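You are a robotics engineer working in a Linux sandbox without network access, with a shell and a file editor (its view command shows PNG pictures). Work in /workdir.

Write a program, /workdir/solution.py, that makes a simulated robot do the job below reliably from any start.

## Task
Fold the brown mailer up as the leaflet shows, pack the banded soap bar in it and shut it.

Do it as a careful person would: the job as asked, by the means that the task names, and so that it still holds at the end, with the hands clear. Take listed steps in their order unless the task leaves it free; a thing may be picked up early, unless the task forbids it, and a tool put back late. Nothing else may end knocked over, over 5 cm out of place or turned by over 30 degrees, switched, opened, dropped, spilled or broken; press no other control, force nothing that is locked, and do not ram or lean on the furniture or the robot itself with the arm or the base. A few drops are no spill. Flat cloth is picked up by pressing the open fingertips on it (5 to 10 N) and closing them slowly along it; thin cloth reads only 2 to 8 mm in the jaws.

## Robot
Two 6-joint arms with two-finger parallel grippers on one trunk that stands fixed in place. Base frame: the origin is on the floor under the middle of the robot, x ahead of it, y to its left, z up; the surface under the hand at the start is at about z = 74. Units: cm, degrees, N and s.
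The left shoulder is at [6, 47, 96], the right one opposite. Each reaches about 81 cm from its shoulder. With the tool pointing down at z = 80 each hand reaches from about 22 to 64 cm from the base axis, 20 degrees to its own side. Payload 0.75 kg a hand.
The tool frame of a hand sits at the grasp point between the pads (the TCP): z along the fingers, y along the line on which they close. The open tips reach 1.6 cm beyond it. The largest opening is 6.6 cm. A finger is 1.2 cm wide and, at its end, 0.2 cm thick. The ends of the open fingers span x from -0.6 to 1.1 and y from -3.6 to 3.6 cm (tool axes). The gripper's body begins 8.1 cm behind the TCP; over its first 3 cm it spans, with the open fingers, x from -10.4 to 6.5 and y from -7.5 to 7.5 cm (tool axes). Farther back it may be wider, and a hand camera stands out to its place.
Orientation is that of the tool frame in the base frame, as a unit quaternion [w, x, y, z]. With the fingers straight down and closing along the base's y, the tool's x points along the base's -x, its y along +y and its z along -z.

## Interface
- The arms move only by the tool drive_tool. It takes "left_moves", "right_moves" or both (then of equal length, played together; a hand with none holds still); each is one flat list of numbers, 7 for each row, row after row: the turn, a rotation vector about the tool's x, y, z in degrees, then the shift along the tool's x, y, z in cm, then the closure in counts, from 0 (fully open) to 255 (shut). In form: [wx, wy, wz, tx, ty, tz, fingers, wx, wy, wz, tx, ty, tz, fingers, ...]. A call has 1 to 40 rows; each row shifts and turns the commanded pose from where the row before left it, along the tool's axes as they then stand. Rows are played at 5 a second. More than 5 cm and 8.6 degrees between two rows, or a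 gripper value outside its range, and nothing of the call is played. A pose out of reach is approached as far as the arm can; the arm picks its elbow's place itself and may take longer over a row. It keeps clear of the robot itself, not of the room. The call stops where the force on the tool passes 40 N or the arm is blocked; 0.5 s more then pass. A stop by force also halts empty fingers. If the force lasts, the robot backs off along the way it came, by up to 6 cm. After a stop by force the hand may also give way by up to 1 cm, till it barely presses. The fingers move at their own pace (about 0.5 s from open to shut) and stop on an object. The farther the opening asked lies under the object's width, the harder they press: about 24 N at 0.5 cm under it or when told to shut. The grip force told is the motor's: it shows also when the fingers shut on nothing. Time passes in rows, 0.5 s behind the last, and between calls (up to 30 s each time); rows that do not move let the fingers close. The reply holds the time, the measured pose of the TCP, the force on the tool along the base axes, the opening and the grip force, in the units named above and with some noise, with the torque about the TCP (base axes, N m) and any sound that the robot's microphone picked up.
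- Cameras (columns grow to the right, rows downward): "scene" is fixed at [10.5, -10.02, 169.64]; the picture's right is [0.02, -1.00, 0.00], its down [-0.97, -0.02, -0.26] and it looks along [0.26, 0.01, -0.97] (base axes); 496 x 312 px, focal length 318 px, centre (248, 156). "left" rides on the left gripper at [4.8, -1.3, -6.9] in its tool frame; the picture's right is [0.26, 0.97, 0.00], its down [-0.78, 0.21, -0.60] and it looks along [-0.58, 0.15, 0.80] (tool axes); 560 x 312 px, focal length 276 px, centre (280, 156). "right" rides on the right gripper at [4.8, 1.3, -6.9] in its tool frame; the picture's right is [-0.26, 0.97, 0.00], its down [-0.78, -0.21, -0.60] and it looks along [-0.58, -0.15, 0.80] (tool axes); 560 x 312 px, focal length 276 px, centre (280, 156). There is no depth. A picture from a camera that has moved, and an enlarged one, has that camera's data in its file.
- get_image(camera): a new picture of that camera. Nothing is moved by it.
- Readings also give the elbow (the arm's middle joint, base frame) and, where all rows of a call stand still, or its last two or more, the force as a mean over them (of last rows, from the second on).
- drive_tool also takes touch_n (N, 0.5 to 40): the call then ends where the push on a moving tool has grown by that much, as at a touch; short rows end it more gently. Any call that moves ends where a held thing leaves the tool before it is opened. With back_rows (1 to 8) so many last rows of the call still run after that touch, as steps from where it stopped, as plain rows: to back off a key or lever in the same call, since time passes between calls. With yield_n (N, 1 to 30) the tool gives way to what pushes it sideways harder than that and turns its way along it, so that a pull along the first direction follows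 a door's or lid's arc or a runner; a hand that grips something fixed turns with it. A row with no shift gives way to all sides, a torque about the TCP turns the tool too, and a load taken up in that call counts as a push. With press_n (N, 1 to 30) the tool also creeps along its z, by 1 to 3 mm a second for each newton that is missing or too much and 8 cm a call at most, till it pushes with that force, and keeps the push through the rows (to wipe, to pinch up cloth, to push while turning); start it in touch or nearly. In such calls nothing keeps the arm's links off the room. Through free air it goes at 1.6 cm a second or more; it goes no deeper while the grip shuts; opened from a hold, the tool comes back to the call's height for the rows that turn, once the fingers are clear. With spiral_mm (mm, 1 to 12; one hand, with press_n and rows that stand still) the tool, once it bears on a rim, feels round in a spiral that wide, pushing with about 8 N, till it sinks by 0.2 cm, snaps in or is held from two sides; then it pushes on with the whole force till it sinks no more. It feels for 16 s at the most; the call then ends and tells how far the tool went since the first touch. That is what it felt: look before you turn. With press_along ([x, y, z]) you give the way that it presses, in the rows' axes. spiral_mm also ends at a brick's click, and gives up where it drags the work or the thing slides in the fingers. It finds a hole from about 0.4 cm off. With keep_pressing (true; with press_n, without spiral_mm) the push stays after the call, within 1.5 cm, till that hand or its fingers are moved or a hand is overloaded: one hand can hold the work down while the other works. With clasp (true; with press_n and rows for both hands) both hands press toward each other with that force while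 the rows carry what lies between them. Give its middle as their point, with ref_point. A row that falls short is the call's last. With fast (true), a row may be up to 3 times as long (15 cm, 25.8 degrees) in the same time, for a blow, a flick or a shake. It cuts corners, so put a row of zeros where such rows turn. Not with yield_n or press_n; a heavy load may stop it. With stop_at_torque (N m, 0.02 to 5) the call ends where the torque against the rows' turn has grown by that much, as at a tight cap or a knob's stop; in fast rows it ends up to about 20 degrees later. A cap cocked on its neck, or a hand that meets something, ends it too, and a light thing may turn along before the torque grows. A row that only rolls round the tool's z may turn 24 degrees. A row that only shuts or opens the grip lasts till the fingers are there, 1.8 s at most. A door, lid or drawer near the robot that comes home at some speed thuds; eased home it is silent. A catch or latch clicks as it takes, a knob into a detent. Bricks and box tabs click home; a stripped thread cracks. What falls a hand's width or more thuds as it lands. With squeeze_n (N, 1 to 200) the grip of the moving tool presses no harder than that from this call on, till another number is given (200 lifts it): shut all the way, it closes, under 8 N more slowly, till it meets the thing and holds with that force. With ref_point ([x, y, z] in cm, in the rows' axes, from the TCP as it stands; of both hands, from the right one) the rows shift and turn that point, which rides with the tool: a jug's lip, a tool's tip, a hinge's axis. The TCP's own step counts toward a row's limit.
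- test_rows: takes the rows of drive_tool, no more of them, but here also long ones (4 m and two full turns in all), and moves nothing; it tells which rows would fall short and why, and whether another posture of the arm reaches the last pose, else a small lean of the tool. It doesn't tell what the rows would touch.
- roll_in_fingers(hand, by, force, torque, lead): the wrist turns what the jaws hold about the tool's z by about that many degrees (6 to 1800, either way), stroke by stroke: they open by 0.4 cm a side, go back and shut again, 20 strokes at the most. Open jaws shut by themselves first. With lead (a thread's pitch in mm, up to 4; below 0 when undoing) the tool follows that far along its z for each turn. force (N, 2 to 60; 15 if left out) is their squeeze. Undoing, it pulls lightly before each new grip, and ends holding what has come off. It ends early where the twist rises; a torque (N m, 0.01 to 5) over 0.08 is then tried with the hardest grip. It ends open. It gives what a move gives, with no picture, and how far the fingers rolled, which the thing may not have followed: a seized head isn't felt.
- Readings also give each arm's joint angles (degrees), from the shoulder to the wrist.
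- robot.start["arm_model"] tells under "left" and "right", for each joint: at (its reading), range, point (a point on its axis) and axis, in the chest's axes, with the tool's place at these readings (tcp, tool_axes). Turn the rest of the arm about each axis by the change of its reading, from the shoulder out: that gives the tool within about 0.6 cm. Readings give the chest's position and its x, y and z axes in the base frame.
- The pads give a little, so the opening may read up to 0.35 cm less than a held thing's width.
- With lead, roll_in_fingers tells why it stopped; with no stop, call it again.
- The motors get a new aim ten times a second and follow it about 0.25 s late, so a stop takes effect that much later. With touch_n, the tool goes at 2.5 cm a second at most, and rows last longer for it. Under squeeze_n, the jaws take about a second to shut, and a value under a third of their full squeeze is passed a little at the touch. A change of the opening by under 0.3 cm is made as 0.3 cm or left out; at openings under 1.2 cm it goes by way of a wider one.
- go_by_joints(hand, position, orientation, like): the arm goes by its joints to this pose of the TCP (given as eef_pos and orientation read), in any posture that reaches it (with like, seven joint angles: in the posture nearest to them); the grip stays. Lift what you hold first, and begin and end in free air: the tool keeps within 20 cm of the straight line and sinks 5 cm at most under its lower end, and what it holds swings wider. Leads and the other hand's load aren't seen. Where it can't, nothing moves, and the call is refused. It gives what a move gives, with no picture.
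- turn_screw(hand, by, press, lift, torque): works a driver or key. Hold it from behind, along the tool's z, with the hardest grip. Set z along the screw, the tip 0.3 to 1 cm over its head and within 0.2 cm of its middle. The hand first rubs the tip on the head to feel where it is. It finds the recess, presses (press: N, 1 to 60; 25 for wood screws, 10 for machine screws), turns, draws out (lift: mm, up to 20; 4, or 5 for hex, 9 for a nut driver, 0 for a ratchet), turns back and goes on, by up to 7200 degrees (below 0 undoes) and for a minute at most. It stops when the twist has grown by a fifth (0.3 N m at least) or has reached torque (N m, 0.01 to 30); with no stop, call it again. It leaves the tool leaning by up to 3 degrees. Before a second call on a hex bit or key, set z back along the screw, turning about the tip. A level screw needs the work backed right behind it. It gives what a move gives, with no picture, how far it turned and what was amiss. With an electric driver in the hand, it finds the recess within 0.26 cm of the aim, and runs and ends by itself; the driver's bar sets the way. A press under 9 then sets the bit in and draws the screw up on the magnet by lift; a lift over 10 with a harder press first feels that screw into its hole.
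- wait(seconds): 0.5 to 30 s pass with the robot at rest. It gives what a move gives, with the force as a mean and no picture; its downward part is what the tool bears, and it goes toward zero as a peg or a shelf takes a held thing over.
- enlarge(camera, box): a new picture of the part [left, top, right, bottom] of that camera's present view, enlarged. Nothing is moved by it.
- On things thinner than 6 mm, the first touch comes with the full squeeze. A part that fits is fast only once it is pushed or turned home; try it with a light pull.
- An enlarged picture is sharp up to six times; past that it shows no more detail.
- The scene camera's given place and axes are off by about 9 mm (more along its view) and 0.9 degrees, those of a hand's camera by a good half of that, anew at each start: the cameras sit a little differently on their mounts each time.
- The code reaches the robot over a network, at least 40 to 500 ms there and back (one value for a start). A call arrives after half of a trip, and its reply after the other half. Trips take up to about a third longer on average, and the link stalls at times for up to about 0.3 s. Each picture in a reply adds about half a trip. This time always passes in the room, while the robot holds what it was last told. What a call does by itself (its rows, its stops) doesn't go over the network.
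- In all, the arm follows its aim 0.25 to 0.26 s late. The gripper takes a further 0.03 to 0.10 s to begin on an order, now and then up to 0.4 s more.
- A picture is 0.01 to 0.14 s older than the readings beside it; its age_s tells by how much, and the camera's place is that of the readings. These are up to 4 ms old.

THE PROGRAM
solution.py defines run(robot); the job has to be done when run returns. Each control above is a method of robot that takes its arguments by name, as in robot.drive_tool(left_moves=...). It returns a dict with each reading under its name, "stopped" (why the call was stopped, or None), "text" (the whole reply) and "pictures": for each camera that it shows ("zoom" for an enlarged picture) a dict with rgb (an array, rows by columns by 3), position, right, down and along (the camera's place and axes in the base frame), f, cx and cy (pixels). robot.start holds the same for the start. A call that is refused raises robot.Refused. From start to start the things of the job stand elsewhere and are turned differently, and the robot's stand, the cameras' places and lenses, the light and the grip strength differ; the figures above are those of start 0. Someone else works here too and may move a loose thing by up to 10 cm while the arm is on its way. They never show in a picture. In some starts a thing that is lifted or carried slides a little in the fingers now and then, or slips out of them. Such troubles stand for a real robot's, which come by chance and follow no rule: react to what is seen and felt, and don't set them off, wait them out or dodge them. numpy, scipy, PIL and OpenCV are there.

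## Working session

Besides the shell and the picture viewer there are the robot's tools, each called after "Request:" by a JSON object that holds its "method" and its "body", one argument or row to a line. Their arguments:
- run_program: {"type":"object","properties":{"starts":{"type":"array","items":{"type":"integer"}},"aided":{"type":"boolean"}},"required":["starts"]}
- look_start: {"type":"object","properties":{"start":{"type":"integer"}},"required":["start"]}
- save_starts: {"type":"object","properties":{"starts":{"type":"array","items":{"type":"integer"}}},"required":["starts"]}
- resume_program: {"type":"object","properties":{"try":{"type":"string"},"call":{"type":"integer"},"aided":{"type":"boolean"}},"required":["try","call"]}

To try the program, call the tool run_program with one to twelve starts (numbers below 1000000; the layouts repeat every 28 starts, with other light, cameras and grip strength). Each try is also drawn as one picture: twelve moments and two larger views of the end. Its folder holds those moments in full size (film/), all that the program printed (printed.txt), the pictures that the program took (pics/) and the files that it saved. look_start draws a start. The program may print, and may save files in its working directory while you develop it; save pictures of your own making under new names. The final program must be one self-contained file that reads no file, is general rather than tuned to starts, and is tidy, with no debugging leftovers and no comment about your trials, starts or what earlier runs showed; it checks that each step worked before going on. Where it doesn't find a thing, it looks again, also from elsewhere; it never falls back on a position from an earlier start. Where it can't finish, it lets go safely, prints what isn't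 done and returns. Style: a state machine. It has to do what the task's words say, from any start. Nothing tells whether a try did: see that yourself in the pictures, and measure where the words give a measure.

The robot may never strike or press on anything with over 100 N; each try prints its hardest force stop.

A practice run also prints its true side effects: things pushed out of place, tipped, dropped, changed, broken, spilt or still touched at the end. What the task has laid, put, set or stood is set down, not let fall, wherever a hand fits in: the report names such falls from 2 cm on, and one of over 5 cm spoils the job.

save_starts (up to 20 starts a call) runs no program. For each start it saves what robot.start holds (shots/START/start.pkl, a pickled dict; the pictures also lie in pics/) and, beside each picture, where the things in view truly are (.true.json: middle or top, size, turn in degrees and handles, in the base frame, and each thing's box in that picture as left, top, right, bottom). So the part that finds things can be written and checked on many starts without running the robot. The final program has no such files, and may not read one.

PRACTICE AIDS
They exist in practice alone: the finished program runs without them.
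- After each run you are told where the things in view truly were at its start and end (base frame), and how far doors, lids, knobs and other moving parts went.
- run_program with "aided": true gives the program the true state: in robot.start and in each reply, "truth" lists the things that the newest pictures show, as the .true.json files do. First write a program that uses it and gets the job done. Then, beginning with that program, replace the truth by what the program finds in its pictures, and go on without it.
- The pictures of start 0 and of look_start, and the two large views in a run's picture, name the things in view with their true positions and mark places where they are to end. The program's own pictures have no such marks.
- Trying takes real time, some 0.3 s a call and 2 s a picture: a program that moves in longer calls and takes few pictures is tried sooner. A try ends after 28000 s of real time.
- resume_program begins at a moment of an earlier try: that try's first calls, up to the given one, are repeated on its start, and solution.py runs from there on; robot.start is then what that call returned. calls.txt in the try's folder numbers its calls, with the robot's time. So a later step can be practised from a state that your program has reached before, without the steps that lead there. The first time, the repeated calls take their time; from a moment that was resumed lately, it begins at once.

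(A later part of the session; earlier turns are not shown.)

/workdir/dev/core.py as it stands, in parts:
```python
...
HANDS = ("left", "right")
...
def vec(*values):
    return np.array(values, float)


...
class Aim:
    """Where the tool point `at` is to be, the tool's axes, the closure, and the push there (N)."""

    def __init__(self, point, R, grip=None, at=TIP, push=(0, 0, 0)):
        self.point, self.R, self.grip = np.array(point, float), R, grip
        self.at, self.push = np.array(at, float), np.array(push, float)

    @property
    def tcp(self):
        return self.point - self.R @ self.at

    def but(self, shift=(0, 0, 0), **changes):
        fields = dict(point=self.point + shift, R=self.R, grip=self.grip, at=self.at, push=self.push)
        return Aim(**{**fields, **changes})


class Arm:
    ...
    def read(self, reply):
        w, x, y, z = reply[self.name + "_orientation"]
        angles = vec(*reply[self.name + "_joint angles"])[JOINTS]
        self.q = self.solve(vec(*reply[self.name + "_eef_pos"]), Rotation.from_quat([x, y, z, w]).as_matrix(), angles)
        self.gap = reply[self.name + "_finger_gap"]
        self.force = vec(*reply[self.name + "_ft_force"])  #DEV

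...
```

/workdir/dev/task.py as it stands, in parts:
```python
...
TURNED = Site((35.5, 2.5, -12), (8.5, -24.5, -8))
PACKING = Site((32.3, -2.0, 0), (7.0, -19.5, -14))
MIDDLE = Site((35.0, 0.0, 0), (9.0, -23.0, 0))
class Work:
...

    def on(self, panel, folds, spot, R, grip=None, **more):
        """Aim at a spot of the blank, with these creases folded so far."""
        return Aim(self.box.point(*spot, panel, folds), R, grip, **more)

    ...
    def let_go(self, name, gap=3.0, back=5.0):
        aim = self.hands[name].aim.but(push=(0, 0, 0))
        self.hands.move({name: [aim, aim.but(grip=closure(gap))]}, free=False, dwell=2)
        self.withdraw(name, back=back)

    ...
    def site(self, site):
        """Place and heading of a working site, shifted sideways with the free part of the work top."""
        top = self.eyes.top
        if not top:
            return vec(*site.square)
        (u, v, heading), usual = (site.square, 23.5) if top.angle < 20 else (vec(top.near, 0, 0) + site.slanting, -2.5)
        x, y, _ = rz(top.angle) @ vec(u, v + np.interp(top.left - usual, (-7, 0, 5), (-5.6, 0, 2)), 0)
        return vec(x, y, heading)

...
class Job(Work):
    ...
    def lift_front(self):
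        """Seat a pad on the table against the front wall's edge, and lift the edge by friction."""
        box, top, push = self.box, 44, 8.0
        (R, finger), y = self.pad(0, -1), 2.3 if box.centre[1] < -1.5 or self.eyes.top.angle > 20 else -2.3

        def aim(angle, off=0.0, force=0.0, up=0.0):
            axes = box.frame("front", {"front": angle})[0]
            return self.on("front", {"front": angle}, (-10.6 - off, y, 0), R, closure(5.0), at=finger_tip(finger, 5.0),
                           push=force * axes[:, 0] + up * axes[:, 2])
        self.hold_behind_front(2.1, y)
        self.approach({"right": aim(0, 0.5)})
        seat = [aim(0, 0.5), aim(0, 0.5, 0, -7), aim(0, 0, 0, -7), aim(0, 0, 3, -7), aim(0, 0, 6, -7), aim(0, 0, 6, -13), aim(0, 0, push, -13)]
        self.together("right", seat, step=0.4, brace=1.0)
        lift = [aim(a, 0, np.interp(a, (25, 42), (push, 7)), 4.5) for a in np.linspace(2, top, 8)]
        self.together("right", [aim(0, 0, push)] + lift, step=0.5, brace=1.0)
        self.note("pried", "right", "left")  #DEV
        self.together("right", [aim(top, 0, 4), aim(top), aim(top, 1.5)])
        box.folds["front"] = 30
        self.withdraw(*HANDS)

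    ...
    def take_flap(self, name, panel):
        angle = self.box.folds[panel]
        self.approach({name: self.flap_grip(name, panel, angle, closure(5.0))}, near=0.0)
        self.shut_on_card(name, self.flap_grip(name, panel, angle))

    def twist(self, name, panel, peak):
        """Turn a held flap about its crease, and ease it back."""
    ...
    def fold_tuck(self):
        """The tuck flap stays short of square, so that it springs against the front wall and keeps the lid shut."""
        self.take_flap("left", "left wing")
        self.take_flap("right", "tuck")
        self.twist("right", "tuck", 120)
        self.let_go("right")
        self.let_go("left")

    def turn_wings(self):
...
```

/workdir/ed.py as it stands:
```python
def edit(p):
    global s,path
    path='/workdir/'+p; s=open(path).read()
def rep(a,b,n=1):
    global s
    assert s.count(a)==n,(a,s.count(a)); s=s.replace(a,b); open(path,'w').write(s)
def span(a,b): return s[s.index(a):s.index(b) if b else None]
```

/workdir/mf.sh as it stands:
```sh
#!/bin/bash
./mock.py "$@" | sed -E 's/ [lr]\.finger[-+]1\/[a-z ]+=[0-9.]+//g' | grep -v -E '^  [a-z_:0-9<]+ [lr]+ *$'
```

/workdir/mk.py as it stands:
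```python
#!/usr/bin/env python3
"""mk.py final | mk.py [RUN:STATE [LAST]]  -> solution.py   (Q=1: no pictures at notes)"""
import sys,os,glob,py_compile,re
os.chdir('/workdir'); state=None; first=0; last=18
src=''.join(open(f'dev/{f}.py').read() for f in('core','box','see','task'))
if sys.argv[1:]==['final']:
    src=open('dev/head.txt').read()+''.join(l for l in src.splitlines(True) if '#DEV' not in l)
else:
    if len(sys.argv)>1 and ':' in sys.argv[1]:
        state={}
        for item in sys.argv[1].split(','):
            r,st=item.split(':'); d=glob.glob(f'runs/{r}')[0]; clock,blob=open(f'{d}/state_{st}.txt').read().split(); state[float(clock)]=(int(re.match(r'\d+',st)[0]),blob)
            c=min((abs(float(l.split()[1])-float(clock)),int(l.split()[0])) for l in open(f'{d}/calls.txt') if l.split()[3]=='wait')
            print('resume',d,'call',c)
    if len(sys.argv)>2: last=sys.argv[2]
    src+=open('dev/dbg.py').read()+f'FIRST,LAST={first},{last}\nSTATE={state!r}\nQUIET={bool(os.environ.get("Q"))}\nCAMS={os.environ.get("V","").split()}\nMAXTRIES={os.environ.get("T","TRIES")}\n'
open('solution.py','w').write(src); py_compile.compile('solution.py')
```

```bash
cd /workdir; cat > /tmp/e.py <<'EOF'
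exec(open('/workdir/ed.py').read()); edit('dev/task.py')
rep('''        self.take_flap("left", "left wing")
        self.take_flap("right", "tuck")
        self.twist("right", "tuck", 120)
        self.let_go("right")
        self.let_go("left")
''','''        name, other = HANDS if self.slanting else HANDS[::-1]
        self.take_flap(other, f"{other} wing")
        self.take_flap(name, "tuck")
        self.twist(name, "tuck", 120)
        self.let_go(name)
        self.let_go(other)
''')
rep('''    def on(self, panel''','''    @property
    def slanting(self):
        """Whether the work top stands at a slant to the robot, so that the right hand has to reach far."""
        return self.eyes.top.angle > 20

    def on(self, panel''')
rep('''(site.square, 23.5) if top.angle < 20 else (vec(top.near, 0, 0) + site.slanting, -2.5)''','''(vec(top.near, 0, 0) + site.slanting, -2.5) if self.slanting else (site.square, 23.5)''')
rep('''or self.eyes.top.angle > 20 else''','''or self.slanting else''')
rep('(7.0, -19.5, -14)','(7.0, -20.0, -9)')
EOF
python3 /tmp/e.py; LAY=15 ./mf.sh "range(11,19)";  LAY=27 ./mf.sh "range(11,19)"
```

```text
11 open the lid wide
  together:120<open_lid:586 rl  r.lean[-3. -5.]
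  together:120<open_lid:589 rl  r.lean[-2. -4.]
12 pack the soap bar
  take_soap:616<pack_soap:637 r  r.lean[ -0. -21.] 
  pack_soap:646 r  r.rail/lid=0.8 r.cam/right top=1.0 r.cam/right inner=1.0
  pack_soap:649 r  r.rail/lid=0.8 r.cam/right top=1.0 r.cam/right inner=1.0
13 fold the tuck flap
  approach:72<take_flap:664 l  l.lean[ 2. 11.] 
  approach:73<take_flap:664 l q2=62..64 l.lean[ 2. 10.] 
  shut_on_card:-872<take_flap:665 l q2=64..64 l.lean[1. 6.] 
  twist:670<fold_tuck:704 l q2=34..64 l.lean[1. 6.] 
14 turn the wings in
  twist:670<turn_wings:713 r  r.lean[ -4. -10.] 
  twist:673<turn_wings:713 r  r.lean[ -4. -10.] 
15 fold the right wing
16 fold the left wing
  approach:72<take_flap:664 r  r.lean[-3. -8.] 
  approach:73<take_flap:664 r  r.lean[-2. -7.] 
  shut_on_card:-872<take_flap:665 r  r.lean[-1. -3.] 
  let_go:86<fold_wing:721 r  r.lean[-1. -3.] 
  withdraw:82<let_go:87 r  r.lean[-3. -8.] 
17 bring the lid forward
18 shut the lid
  approach:72<tuck_in:761 r  r.lean[  1. -14.] 
  approach:73<tuck_in:761 r  r.lean[  1. -14.] 
  bear_on_lid:752<tuck_in:762 r  r.lean[  1. -13.] 
  bear_on_lid:752<tuck_in:764 r  r.lean[ 0. -3.] r.cam/tuck=0.6
  bear_on_lid:752<tuck_in:766 r  r.rail/tuck=0.9 r.rail/lid=1.0
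  bear_on_lid:752<shut_lid:776 r  r.rail/lid=0.0 r.rail/tuck=0.0 r.motor/tuck=0.0 r.cam/tuck=0.9
rows 2454
11 open the lid wide
  together:120<open_lid:586 rl  r.lean[-2. -3.]
  together:120<open_lid:589 rl  r.lean[-1. -2.]
12 pack the soap bar
  sight_soap:-870<pack_soap:636 r  r.lean[-1. -8.] 
  take_soap:616<pack_soap:637 r  r.lean[  2. -30.] 
  take_soap:621<pack_soap:637 r q2=63..65 
  take_soap:623<pack_soap:637 r q2=65..65 
  carry_soap:-873<take_soap:624 r q2=64..64 
  carry_soap:-873<pack_soap:640 r q5=6..40 
  pack_soap:646 r  r.cam/right inner=0.6 r.cam/right top=0.7 r.rail/lid=1.0
  pack_soap:649 r  r.cam/right inner=0.6 r.cam/right top=0.7 r.rail/lid=1.0
13 fold the tuck flap
  approach:72<take_flap:664 l  l.lean[0. 3.] 
  approach:73<take_flap:664 l  l.lean[0. 2.] 
14 turn the wings in
  twist:670<turn_wings:713 r  r.lean[-4. -8.] 
  twist:673<turn_wings:713 r  r.lean[-4. -8.] 
15 fold the right wing
16 fold the left wing
  approach:72<take_flap:664 r  r.lean[-2. -6.] 
  approach:73<take_flap:664 r  r.lean[-2. -5.] 
  withdraw:82<let_go:87 r  r.lean[-3. -7.] 
17 bring the lid forward
18 shut the lid
  approach:72<tuck_in:761 r  r.lean[  1. -12.] 
  approach:73<tuck_in:761 r  r.lean[  1. -11.] 
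  bear_on_lid:752<tuck_in:762 r  r.lean[  1. -10.] 
  bear_on_lid:752<tuck_in:764 r  r.cam/tuck=0.6
  bear_on_lid:752<tuck_in:766 r  r.rail/tuck=0.9 r.rail/lid=1.0
  bear_on_lid:752<shut_lid:776 r  r.rail/lid=0.0 r.rail/tuck=0.0 r.motor/tuck=0.0 r.cam/tuck=0.9
rows 2464
```

```bash
cd /workdir; LAY=27 ./mf.sh "range(1,11)" | grep -v "wing=" ; Q=1 ./mk.py; cat dev/dbg.py; cat res.py
```

```text
1 lift the front wall
  approach:72<lift_front:318 r  r.lean[ 1. -6.] 
  approach:73<lift_front:318 r  r.lean[ 1. -6.] 
  together:120<lift_front:320 rl  r.lean[ 1. -7.] 
  together:120<lift_front:322 rl  r.lean[  2. -11.] 
  together:120<lift_front:324 rl  r.lean[  2. -11.] 
  withdraw:82<lift_front:326 lr  r.lean[  2. -11.] 
2 fold the front wall up
3 raise the back wall
  approach:72<pinch_front:133 r  r.lean[ 1. -5.] 
  approach:73<pinch_front:133 r  r.lean[ 1. -7.] 
  shut_on_card:-872<pinch_front:134 r  r.lean[ 2. -9.] 
  tip_up:144<raise_back:377 r  r.lean[ 2. -9.] 
  raise_back:379 r  r.lean[ 2. -9.] 
  let_go:86<raise_back:380 r  r.lean[ 2. -9.] 
  withdraw:82<let_go:87 r  r.lean[ 2. -9.] 
  approach:72<hold:91 r  r.lean[ 2. -7.] 
  approach:73<hold:91 r  r.lean[  2. -10.] r.cam/front=0.8 r.cam/right front ear=1.2
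  hold:92<hold_floor:96 r q2=64..65 r.lean[  2. -10.] r.cam/front=0.6 r.cam/right front ear=0.9
  together:120<raise_back:382 lr q2=27..65 r.lean[  2. -10.] r.cam/front=0.6 r.cam/right front ear=0.9
  together:120<raise_back:383 lr q2=30..65 r.lean[  2. -10.] r.cam/front=0.6 r.cam/right front ear=0.9
  withdraw:82<raise_back:384 r q2=56..65 r.lean[  2. -10.] r.cam/front=0.6 r.cam/right front ear=0.9
4 crease the back wall
5 fold the left ears in
6 fold the right ears in
7 raise the left wall
8 roll the left wall in
9 raise the right wall
  raise_side:491<<lambda>:804 l 
10 roll the right wall in
rows 1587

# ---------------------------------------------------------------- development aids
import pickle, time, base64, zlib, traceback
from PIL import Image
np.set_printoptions(precision=2,suppress=True,linewidth=200,legacy='1.25')
NAMES={'front wall':'front','back wall':'back','lid':'lid','tuck flap':'tuck'}
for _s in HANDS: NAMES.update({f'{_s} outer wall':f'{_s} outer',f'{_s} wall top':f'{_s} top',f'{_s} inner wall':f'{_s} inner',f'{_s} lid wing':f'{_s} wing',f'{_s} front ear':f'{_s} front ear',f'{_s} back ear':f'{_s} back ear'})
def short(k): return k if ' ' not in k else k[0].upper()+''.join(w[0] for w in k.split()[1:])
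OUT=open('out.txt','w')
_take0=Hands.take
def _take(h,reply):
    _take0(h,reply); x={k:v for k,v in reply.items() if (not k.startswith(('left','right','chest','text','truth','pictures','clock','stops so')) and v) or 'reach' in k}
    if x: print('   !!',reply['clock'],str(x)[:230],file=OUT,flush=True)
Hands.take=_take
def fl(f):
    lock={s:abs(f.get(f'{s} outer',90)-90)<3 and 76<f.get(f'{s} top',81)<90 and abs(f.get(f'{s} inner',99)-97)<8 for s in HANDS}
    return ' '.join(f'{short(k)}={v:.0f}' for k,v in sorted(f.items()) if abs(v)>2.5 and not(k.split()[0] in HANDS and 'wing' not in k and lock[k.split()[0]] and f.get(k.split()[0]+' top',0)>70))
_init=View.__init__
def _keep(v,*a): _init(v,*a); v.raw=a
View.__init__=_keep
class Spy:
    def __init__(s,robot): s.r=robot; s.start=robot.start; s.Refused=robot.Refused; s.truth=[]
    def __getattr__(s,k):
        def call(**a):
            r=getattr(s.r,k)(**a); s.truth+=r.get('truth',[]); return r
        return call
class Dev(Job):
    """the job with the truth logged beside it"""
    def __init__(s,robot,state=None):
        robot=Spy(robot); s.n=0; s.things={}; s.frame0=None
        if state:
            s.robot=robot; d=pickle.loads(zlib.decompress(base64.b64decode(state)))
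            s.hands=Hands.__new__(Hands); s.hands.robot=robot; s.hands.arms={}; s.hands.clicks=0
            for h,v in d['arms'].items():
                a=Arm.__new__(Arm); a.__dict__.update(v); a.aim=Aim(**v['aim']); s.hands.arms[h]=a
            s.box=Mailer(0,0,0); s.box.__dict__.update(d['box']); s.__dict__.update(d['job']); s.views=[]
            e=s.eyes=Eyes.__new__(Eyes); e.__dict__.update(d['eyes'][0]); e.robot=robot; e.hands=s.hands; e.scene=View.__new__(View); e.scene.__dict__.update(d['eyes'][1]); e.scene.card=np.zeros((312,496))
            return
        Job.__init__(s,robot); robot.truth+=robot.start.get('truth',[])
    def say(s,*a): print(*a,file=OUT,flush=True)
    def save(s,tag):
        arms={h:{**a.__dict__,'aim':{k:getattr(a.aim,k) for k in('point','R','grip','at','push')}} for h,a in s.hands.arms.items()}
        job={k:v for k,v in s.__dict__.items() if k not in('robot','hands','box','eyes','views')}
        eyes=({k:v for k,v in s.eyes.__dict__.items() if k not in('robot','hands','scene')},{k:getattr(s.eyes.scene,k) for k in('pose','f','middle')})
        s.hands.take(s.robot.wait(seconds=0.5))
        if s.box: open(f'state_{tag}.txt','w').write(f"{s.hands.reply['clock']} "+base64.b64encode(zlib.compress(pickle.dumps(dict(eyes=eyes,arms=arms,box=s.box.__dict__,job=job)))).decode())
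    def mine(s,xy,yaw):
        true,est=s.frame0; d=est[2]-true[2]; return vec(*(est[:2]+rz(d)[:2,:2]@(vec(*xy[:2])-true[:2])),yaw+d)
    def fresh(s,last=48):
        T={t['name']:t for t in s.robot.truth[-last:]}; s.things.update({t['name']:t for t in s.robot.truth}); s.robot.truth=[]
        folds={NAMES[k[13:]]:t['now'] for k,t in T.items() if k[13:] in NAMES}; m=T.get('brown mailer'); pl=None
        if m and s.frame0: pl=s.mine(m['centre'],m['yaw']+90); pl[2]=(pl[2]+90)%180-90
        return pl,folds,m and m['tilt']
    def anchor(s):
        s.fresh(); t=s.things.get('brown mailer')
        if t: true=vec(*t['centre'][:2],(t['yaw']+180)%180-90); s.frame0=(true,s.box.place); s.say('   frame off',s.box.place-true)
    def soap(s):
        s.fresh(); t=s.things.get('banded soap bar')
        return t and s.frame0 and (s.mine(t['centre'],t['yaw']),t['centre'][2],t['tilt'])
    def seen(s,box,fit,parts):
        s.n+=1; pl,folds,tilt=s.fresh()
        pickle.dump(dict(views=[v.raw for v in s.views],expected=(s.box.place,dict(s.box.folds)),parts=parts,seen=(box.place,box.folds),true=(pl,folds)),open(f'look_{s.n:03d}.pkl','wb'))
        err={k:v-folds[k] for k,v in box.folds.items() if k in folds and abs(v-folds[k])>5}
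        s.say(f'[{s.n}] look {s.hands.reply["clock"]:.0f}s',box.place.round(1),f'fit {fit:.2f}',fl(box.folds),'| off',None if pl is None else (box.place-pl).round(1),f'TILT {tilt}' if tilt else '',' '.join(f'{short(k)}{v:+.0f}' for k,v in err.items()))
    def note(s,tag,*names,force=False):
        if not s.box: return
        txt=' '.join(f'{n[0]} miss {s.hands[n].miss().round(1)} F {np.round(s.hands[n].force).astype(int)} gap {s.hands[n].gap}'+(f' q {s.hands[n].q.round().astype(int)} dq {(s.hands[n].q-s.hands[n].goal).round(1)}' if np.linalg.norm(s.hands[n].miss())>0.9 and tag!='pried' else '') for n in names)
        if QUIET and not force: return s.say('  .',tag,txt)
        s.n+=1; v=s.eyes.scene_view(s.box.point(3,0,4),15); Image.fromarray(v.raw[0]['rgb']).save(f'v_{s.n:03d}_{tag}.png'); pl,folds,tilt=s.fresh(16)
        for cam in CAMS: Image.fromarray(s.robot.get_image(camera=cam)['pictures'][cam]['rgb']).save(f'v_{s.n:03d}_{cam}.png'); folds={**s.fresh(16)[1],**folds}
        s.say(f'  .{s.n}',tag,txt,'|',None if pl is None else (pl-s.box.place).round(1),f'TILT {tilt}' if tilt else '',fl(folds))
    def begin(s,task,tries):
        index=list(STATES).index(task)
        if s.box and not s.resumed: s.save(f'{index}'+' abcdefgh'[tries].strip())
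        s.resumed=False; s.say('==',index,task,f'(try {tries})' if tries else '')
def run(robot):
    global TRIES
    index,blob=STATE[min(STATE,key=lambda t:abs(t-robot.start['clock']))] if STATE else (FIRST,None)
    job,last,TRIES=Dev(robot,blob),LAST if LAST>=0 else index-LAST-1,MAXTRIES
    agenda=list(STATES)[index:last+1]; job.resumed=bool(STATE)
    if STATE and index in(12,): job.look('lid')
    try:
        work_through(job,agenda)
        if not agenda: job.save(f'{last+1}')
    except (Lost,Trouble,robot.Refused) as trouble:
        job.say('END',repr(trouble),traceback.format_exc()[-600:])
    job.say('RESULT',list(STATES).index(agenda[0]) if agenda else last+1,f'{job.hands.reply["clock"]:.0f}s')
#!/usr/bin/env python3
"""res.py [RUN]: retries, troubles and result of each start of a run"""
import sys,glob,re,os
runs=sorted(glob.glob('/workdir/runs/*')); n=sys.argv[1] if len(sys.argv)>1 else os.path.basename(runs[-1])[:3]
for d in sorted(glob.glob(f'/workdir/runs/{n}*')):
    print('#',os.path.basename(d))
    if not os.path.exists(d+'/out.txt'): print(open(d+'/printed.txt').read()); continue
    L=open(d+'/out.txt').read().splitlines(); last=''
    for i,l in enumerate(L):
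        if l.startswith('['): last=l
        if '(try' in l: print('   ',last[:170]); print(l)
        elif l.startswith(('TROUBLE','END','   calibrated')) or ('!!' in l and 'click' not in l): print(l[:170])
        elif l.startswith('RESULT'): print('   ',last[:170]); print(l)
```

Request:
{"method": "run_program", "body": {
  "starts": [15,27,3],
  "aided": true
}}

```text
start 15: the program crashed; ended at 114 s after 59 calls; force stops 0; side effects: none; picture: runs/114_start15/film.png
truly, at the start (base frame, cm): brown mailer middle [42.1, 7.3, 74.1], turned -63.0 degrees; banded soap bar middle [62.3, -13.3, 75.5], turned 25.0 degrees; brown mailer inside top [42.5, 7.5, 74.3], turned -63.0 degrees; brown mailer left outer wall middle [36.9, 17.7, 74.1], turned to -0.0 degrees (shut 90.0, open 0.0); brown mailer left wall top middle [35.5, 20.4, 74.1], turned to -0.0 degrees (shut 90.0, open 0.0); brown mailer left front ear middle [30.4, 13.4, 74.1], turned to -0.0 degrees (shut 90.0, open 0.0); brown mailer left back ear middle [44.2, 20.4, 74.1], turned to 0.0 degrees (shut 90.0, open 0.0); brown mailer left inner wall middle [34.1, 23.1, 74.1], turned to -0.0 degrees (shut 90.0, open 0.0); brown mailer front wall middle [35.1, 3.8, 74.1], turned to 0.0 degrees (shut 90.0, open 0.0); brown mailer back wall middle [49.2, 10.9, 74.1], turned to -0.0 degrees (shut 90.0, open 0.0); brown mailer left lid wing middle [51.7, 23.1, 74.1], turned to 0.0 degrees (shut 90.0, open 0.0); brown mailer lid middle [56.1, 14.4, 74.1], turned to -0.0 degrees (shut 90.0, open 0.0); brown mailer right outer wall middle [47.4, -3.0, 74.1], turned to -0.0 degrees (shut 90.0, open 0.0); brown mailer right front ear middle [40.1, -5.8, 74.1], turned to -0.0 degrees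 (shut 90.0, open 0.0); brown mailer right back ear middle [53.9, 1.3, 74.1], turned to 0.0 degrees (shut 90.0, open 0.0); brown mailer right wall top middle [48.8, -5.8, 74.1], turned to -0.0 degrees (shut 90.0, open 0.0)
truly, at the end (base frame, cm): brown mailer middle [42.1, 7.3, 74.1], turned -63.0 degrees; banded soap bar middle [62.3, -13.3, 75.5], turned 25.0 degrees; brown mailer inside top [42.5, 7.5, 74.3], turned -63.0 degrees; brown mailer left inner wall middle [34.1, 23.1, 74.1], turned to -0.0 degrees (shut 90.0, open 0.0); brown mailer left wall top middle [35.5, 20.4, 74.1], turned to -0.0 degrees (shut 90.0, open 0.0); brown mailer right front ear middle [40.1, -5.8, 74.1], turned to -0.0 degrees (shut 90.0, open 0.0); brown mailer left outer wall middle [36.9, 17.7, 74.1], turned to -0.0 degrees (shut 90.0, open 0.0); brown mailer left front ear middle [30.4, 13.4, 74.1], turned to -0.0 degrees (shut 90.0, open 0.0); brown mailer left back ear middle [44.2, 20.4, 74.1], turned to 0.0 degrees (shut 90.0, open 0.0); brown mailer front wall middle [35.1, 3.8, 74.1], turned to 0.0 degrees (shut 90.0, open 0.0); brown mailer right outer wall middle [47.4, -3.0, 74.1], turned to -0.0 degrees (shut 90.0, open 0.0); brown mailer right wall top middle [48.8, -5.8, 74.1], turned to -0.0 degrees (shut 90.0, open 0.0); brown mailer right inner wall middle [50.2, -8.4, 74.1], turned to -0.0 degrees (shut 90.0, open 0.0); brown mailer left lid wing middle [51.7, 23.1, 74.1], turned to 0.0 degrees (shut 90.0, open 0.0); brown mailer back wall middle [49.2, 10.9, 74.1], turned to -0.0 degrees (shut 90.0, open 0.0); brown mailer right back ear middle [53.9, 1.3, 74.1], turned to 0.0 degrees (shut 90.0, open 0.0)
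truly, parts that move: brown mailer left outer wall turns from 90 (shut) to 0 (open) degrees: -0 at the start, -0 to -0 on the way, -0 at the end; brown mailer left wall top turns from 90 (shut) to 0 (open) degrees: -0 at the start, -0 to -0 on the way, -0 at the end; brown mailer left front ear turns from 90 (shut) to 0 (open) degrees: -0 at the start, -0 to -0 on the way, -0 at the end; brown mailer left back ear turns from 90 (shut) to 0 (open) degrees: 0 at the start, 0 to 0 on the way, 0 at the end; brown mailer left inner wall turns from 90 (shut) to 0 (open) degrees: -0 at the start, -0 to -0 on the way, -0 at the end; brown mailer front wall turns from 90 (shut) to 0 (open) degrees: 0 at the start, 0 to 0 on the way, 0 at the end; brown mailer back wall turns from 90 (shut) to 0 (open) degrees: -0 at the start, -0 to -0 on the way, -0 at the end; brown mailer left lid wing turns from 90 (shut) to 0 (open) degrees: 0 at the start, 0 to 0 on the way, 0 at the end
   sizes [0.05 0.07 0.09 0.11 0.15 0.1  0.15 0.13 0.04 0.13 0.06 0.09 0.04 0.07 0.02 0.04 0.06]
Traceback (most recent call last):
  File "solution.py", line 1849, in run
    work_through(job,agenda)
    ~~~~~~~~~~~~^^^^^^^^^^^^
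  File "solution.py", line 1752, in work_through
    if attempt(job, state, tries[state.task]):
       ~~~~~~~^^^^^^^^^^^^^^^^^^^^^^^^^^^^^^^
  File "solution.py", line 1733, in attempt
    job.look(*state.parts)
    ~~~~~~~~^^^^^^^^^^^^^^
  File "solution.py", line 945, in look
    self.seen(box, fit, parts)  #DEV
    ~~~~~~~~~^^^^^^^^^^^^^^^^^
  File "solution.py", line 1828, in seen
    pickle.dump(dict(views=[v.raw for v in s.views],expected=(s.box.place,dict(s.box.folds)),parts=parts,seen=(box.place,box.folds),true=(pl,folds)),open(f'look_{s.n:03d}.pkl','wb'))
    ~~~~~~~~~~~^^^^^^^^^^^^^^^^^^^^^^^^^^^^^^^^^^^^^^^^^^^^^^^^^^^^^^^^^^^^^^^^^^^^^^^^^^^^^^^^^^^^^^^^^^^^^^^^^^^^^^^^^^^^^^^^^^^^^^^^^^^^^^^^^^^^^^^^^^^^^^^^^^^^^^^^^^^^^^^^^^^^^^^
_pickle.PicklingError: Can't pickle <class '<run_path>.Top'>: import of module '<run_path>' failed

start 27: the program crashed; ended at 100 s after 59 calls; force stops 0; side effects: none; picture: runs/114_start27/film.png
truly, at the start (base frame, cm): brown mailer middle [39.6, 7.7, 74.1], turned -55.0 degrees; banded soap bar middle [64.4, -12.1, 75.5], turned -128.0 degrees; brown mailer inside top [40.0, 7.9, 74.3], turned -55.0 degrees; brown mailer left outer wall middle [33.0, 17.2, 74.1], turned to -0.0 degrees (shut 90.0, open 0.0); brown mailer left wall top middle [31.2, 19.7, 74.1], turned to -0.0 degrees (shut 90.0, open 0.0); brown mailer left front ear middle [27.1, 12.1, 74.1], turned to -0.0 degrees (shut 90.0, open 0.0); brown mailer left inner wall middle [29.5, 22.2, 74.1], turned to -0.0 degrees (shut 90.0, open 0.0); brown mailer left back ear middle [39.9, 20.9, 74.1], turned to 0.0 degrees (shut 90.0, open 0.0); brown mailer front wall middle [33.2, 3.2, 74.1], turned to 0.0 degrees (shut 90.0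, open 0.0); brown mailer back wall middle [46.1, 12.2, 74.1], turned to -0.0 degrees (shut 90.0, open 0.0); brown mailer left lid wing middle [47.0, 24.6, 74.1], turned to 0.0 degrees (shut 90.0, open 0.0); brown mailer lid middle [52.5, 16.6, 74.1], turned to -0.0 degrees (shut 90.0, open 0.0); brown mailer right front ear middle [39.4, -5.6, 74.1], turned to -0.0 degrees (shut 90.0, open 0.0); brown mailer right outer wall middle [46.2, -1.8, 74.1], turned to -0.0 degrees (shut 90.0, open 0.0); brown mailer right back ear middle [52.1, 3.3, 74.1], turned to 0.0 degrees (shut 90.0, open 0.0); brown mailer right wall top middle [48.0, -4.4, 74.1], turned to -0.0 degrees (shut 90.0, open 0.0)
truly, at the end (base frame, cm): brown mailer middle [39.6, 7.7, 74.1], turned -55.0 degrees; banded soap bar middle [64.4, -12.1, 75.5], turned -128.0 degrees; brown mailer inside top [40.0, 7.9, 74.3], turned -55.0 degrees; brown mailer left inner wall middle [29.5, 22.2, 74.1], turned to -0.0 degrees (shut 90.0, open 0.0); brown mailer left wall top middle [31.2, 19.7, 74.1], turned to -0.0 degrees (shut 90.0, open 0.0); brown mailer right front ear middle [39.4, -5.6, 74.1], turned to -0.0 degrees (shut 90.0, open 0.0); brown mailer left back ear middle [39.9, 20.9, 74.1], turned to 0.0 degrees (shut 90.0, open 0.0); brown mailer left outer wall middle [33.0, 17.2, 74.1], turned to -0.0 degrees (shut 90.0, open 0.0); brown mailer front wall middle [33.2, 3.2, 74.1], turned to 0.0 degrees (shut 90.0, open 0.0); brown mailer left lid wing middle [47.0, 24.6, 74.1], turned to 0.0 degrees (shut 90.0, open 0.0); brown mailer left front ear middle [27.1, 12.1, 74.1], turned to -0.0 degrees (shut 90.0, open 0.0); brown mailer right outer wall middle [46.2, -1.8, 74.1], turned to -0.0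 degrees (shut 90.0, open 0.0); brown mailer right wall top middle [48.0, -4.4, 74.1], turned to -0.0 degrees (shut 90.0, open 0.0); brown mailer right inner wall middle [49.7, -6.8, 74.1], turned to -0.0 degrees (shut 90.0, open 0.0); brown mailer back wall middle [46.1, 12.2, 74.1], turned to -0.0 degrees (shut 90.0, open 0.0); brown mailer lid middle [52.5, 16.6, 74.1], turned to -0.0 degrees (shut 90.0, open 0.0)
truly, parts that move: brown mailer left outer wall turns from 90 (shut) to 0 (open) degrees: -0 at the start, -0 to -0 on the way, -0 at the end; brown mailer left wall top turns from 90 (shut) to 0 (open) degrees: -0 at the start, -0 to -0 on the way, -0 at the end; brown mailer left front ear turns from 90 (shut) to 0 (open) degrees: -0 at the start, -0 to -0 on the way, -0 at the end; brown mailer left inner wall turns from 90 (shut) to 0 (open) degrees: -0 at the start, -0 to -0 on the way, -0 at the end; brown mailer left back ear turns from 90 (shut) to 0 (open) degrees: 0 at the start, 0 to 0 on the way, 0 at the end; brown mailer front wall turns from 90 (shut) to 0 (open) degrees: 0 at the start, 0 to 0 on the way, 0 at the end; brown mailer back wall turns from 90 (shut) to 0 (open) degrees: -0 at the start, -0 to -0 on the way, -0 at the end; brown mailer left lid wing turns from 90 (shut) to 0 (open) degrees: 0 at the start, 0 to 0 on the way, 0 at the end
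   sizes [0.11 0.1  0.05 0.1  0.06 0.11 0.07 0.06 0.22 0.06 0.09 0.09 0.09 0.23 0.21 0.11 0.13]
Traceback (most recent call last):
  File "solution.py", line 1849, in run
    work_through(job,agenda)
    ~~~~~~~~~~~~^^^^^^^^^^^^
  File "solution.py", line 1752, in work_through
    if attempt(job, state, tries[state.task]):
       ~~~~~~~^^^^^^^^^^^^^^^^^^^^^^^^^^^^^^^
  File "solution.py", line 1733, in attempt
    job.look(*state.parts)
    ~~~~~~~~^^^^^^^^^^^^^^
  File "solution.py", line 945, in look
    self.seen(box, fit, parts)  #DEV
    ~~~~~~~~~^^^^^^^^^^^^^^^^^
  File "solution.py", line 1828, in seen
    pickle.dump(dict(views=[v.raw for v in s.views],expected=(s.box.place,dict(s.box.folds)),parts=parts,seen=(box.place,box.folds),true=(pl,folds)),open(f'look_{s.n:03d}.pkl','wb'))
    ~~~~~~~~~~~^^^^^^^^^^^^^^^^^^^^^^^^^^^^^^^^^^^^^^^^^^^^^^^^^^^^^^^^^^^^^^^^^^^^^^^^^^^^^^^^^^^^^^^^^^^^^^^^^^^^^^^^^^^^^^^^^^^^^^^^^^^^^^^^^^^^^^^^^^^^^^^^^^^^^^^^^^^^^^^^^^^^^^^
_pickle.PicklingError: Can't pickle <class '<run_path>.Top'>: import of module '<run_path>' failed

start 3: the program crashed; ended at 100 s after 59 calls; force stops 0; side effects: none; picture: runs/114_start3/film.png
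truly, at the start (base frame, cm): brown mailer middle [32.3, 0.9, 74.1], turned -122.0 degrees; banded soap bar middle [32.6, -26.7, 75.5], turned -7.0 degrees; brown mailer inside top [32.6, 0.7, 74.3], turned -122.0 degrees; brown mailer left front ear middle [31.4, 14.1, 74.1], turned to -0.0 degrees (shut 90.0, open 0.0); brown mailer left outer wall middle [38.4, 10.7, 74.1], turned to -0.0 degrees (shut 90.0, open 0.0); brown mailer left wall top middle [40.1, 13.3, 74.1], turned to -0.0 degrees (shut 90.0, open 0.0); brown mailer left inner wall middle [41.7, 15.9, 74.1], turned to -0.0 degrees (shut 90.0, open 0.0); brown mailer front wall middle [25.6, 5.1, 74.1], turned to 0.0 degrees (shut 90.0, open 0.0); brown mailer left back ear middle [44.5, 5.9, 74.1], turned to 0.0 degrees (shut 90.0, open 0.0); brown mailer back wall middle [39.0, -3.3, 74.1], turned to -0.0 degrees (shut 90.0, open 0.0); brown mailer left lid wing middle [50.7, 0.8, 74.1], turned to 0.0 degrees (shut 90.0, open 0.0); brown mailer right front ear middle [20.0, -4.1, 74.1], turned to -0.0 degrees (shut 90.0, open 0.0); brown mailer right outer wall middle [26.1, -8.9, 74.1], turned to -0.0 degrees (shut 90.0, open 0.0); brown mailer lid middle [45.5, -7.4, 74.1], turned to -0.0 degrees (shut 90.0, open 0.0); brown mailer right back ear middle [33.2, -12.3, 74.1], turned to 0.0 degrees (shut 90.0, open 0.0); brown mailer right inner wall middle [22.9, -14.1, 74.1], turned to -0.0 degrees (shut 90.0, open 0.0)
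truly, at the end (base frame, cm): brown mailer middle [32.3, 0.9, 74.1], turned -122.0 degrees; banded soap bar middle [32.6, -26.7, 75.5], turned -7.0 degrees; brown mailer inside top [32.6, 0.7, 74.3], turned -122.0 degrees; brown mailer right inner wall middle [22.9, -14.1, 74.1], turned to -0.0 degrees (shut 90.0, open 0.0); brown mailer left front ear middle [31.4, 14.1, 74.1], turned to -0.0 degrees (shut 90.0, open 0.0); brown mailer right wall top middle [24.5, -11.5, 74.1], turned to -0.0 degrees (shut 90.0, open 0.0); brown mailer right back ear middle [33.2, -12.3, 74.1], turned to 0.0 degrees (shut 90.0, open 0.0); brown mailer right outer wall middle [26.1, -8.9, 74.1], turned to -0.0 degrees (shut 90.0, open 0.0); brown mailer right lid wing middle [40.4, -15.6, 74.1], turned to 0.0 degrees (shut 90.0, open 0.0); brown mailer left wall top middle [40.1, 13.3, 74.1], turned to -0.0 degrees (shut 90.0, open 0.0); brown mailer left outer wall middle [38.4, 10.7, 74.1], turned to -0.0 degrees (shut 90.0, open 0.0); guest soap middle [26.8, -37.0, 76.7], turned -87.0 degrees; brown mailer left inner wall middle [41.7, 15.9, 74.1], turned to -0.0 degrees (shut 90.0, open 0.0); brown mailer front wall middle [25.6, 5.1, 74.1], turned to 0.0 degrees (shut 90.0, open 0.0); guest soap middle [32.8, -37.0, 76.7], turned -92.0 degrees; brown mailer right front ear middle [20.0, -4.1, 74.1], turned to -0.0 degrees (shut 90.0, open 0.0)
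truly, parts that move: brown mailer left front ear turns from 90 (shut) to 0 (open) degrees: -0 at the start, -0 to -0 on the way, -0 at the end; brown mailer left outer wall turns from 90 (shut) to 0 (open) degrees: -0 at the start, -0 to -0 on the way, -0 at the end; brown mailer left wall top turns from 90 (shut) to 0 (open) degrees: -0 at the start, -0 to -0 on the way, -0 at the end; brown mailer left inner wall turns from 90 (shut) to 0 (open) degrees: -0 at the start, -0 to -0 on the way, -0 at the end; brown mailer front wall turns from 90 (shut) to 0 (open) degrees: 0 at the start, 0 to 0 on the way, 0 at the end; brown mailer left back ear turns from 90 (shut) to 0 (open) degrees: 0 at the start, 0 to 0 on the way, 0 at the end; brown mailer back wall turns from 90 (shut) to 0 (open) degrees: -0 at the start, -0 to -0 on the way, -0 at the end; brown mailer left lid wing turns from 90 (shut) to 0 (open) degrees: 0 at the start, 0 to 0 on the way, 0 at the end
   sizes [0.03 0.11 0.07 0.07 0.06 0.07 0.16 0.03 0.11 0.15 0.1  0.08 0.09 0.08 0.06 0.06 0.04 0.05 0.13 0.08 0.11]
Traceback (most recent call last):
  File "solution.py", line 1849, in run
    work_through(job,agenda)
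    ~~~~~~~~~~~~^^^^^^^^^^^^
  File "solution.py", line 1752, in work_through
    if attempt(job, state, tries[state.task]):
       ~~~~~~~^^^^^^^^^^^^^^^^^^^^^^^^^^^^^^^
  File "solution.py", line 1733, in attempt
    job.look(*state.parts)
    ~~~~~~~~^^^^^^^^^^^^^^
  File "solution.py", line 945, in look
    self.seen(box, fit, parts)  #DEV
    ~~~~~~~~~^^^^^^^^^^^^^^^^^
  File "solution.py", line 1828, in seen
    pickle.dump(dict(views=[v.raw for v in s.views],expected=(s.box.place,dict(s.box.folds)),parts=parts,seen=(box.place,box.folds),true=(pl,folds)),open(f'look_{s.n:03d}.pkl','wb'))
    ~~~~~~~~~~~^^^^^^^^^^^^^^^^^^^^^^^^^^^^^^^^^^^^^^^^^^^^^^^^^^^^^^^^^^^^^^^^^^^^^^^^^^^^^^^^^^^^^^^^^^^^^^^^^^^^^^^^^^^^^^^^^^^^^^^^^^^^^^^^^^^^^^^^^^^^^^^^^^^^^^^^^^^^^^^^^^^^^^^
_pickle.PicklingError: Can't pickle <class '<run_path>.Top'>: import of module '<run_path>' failed
```

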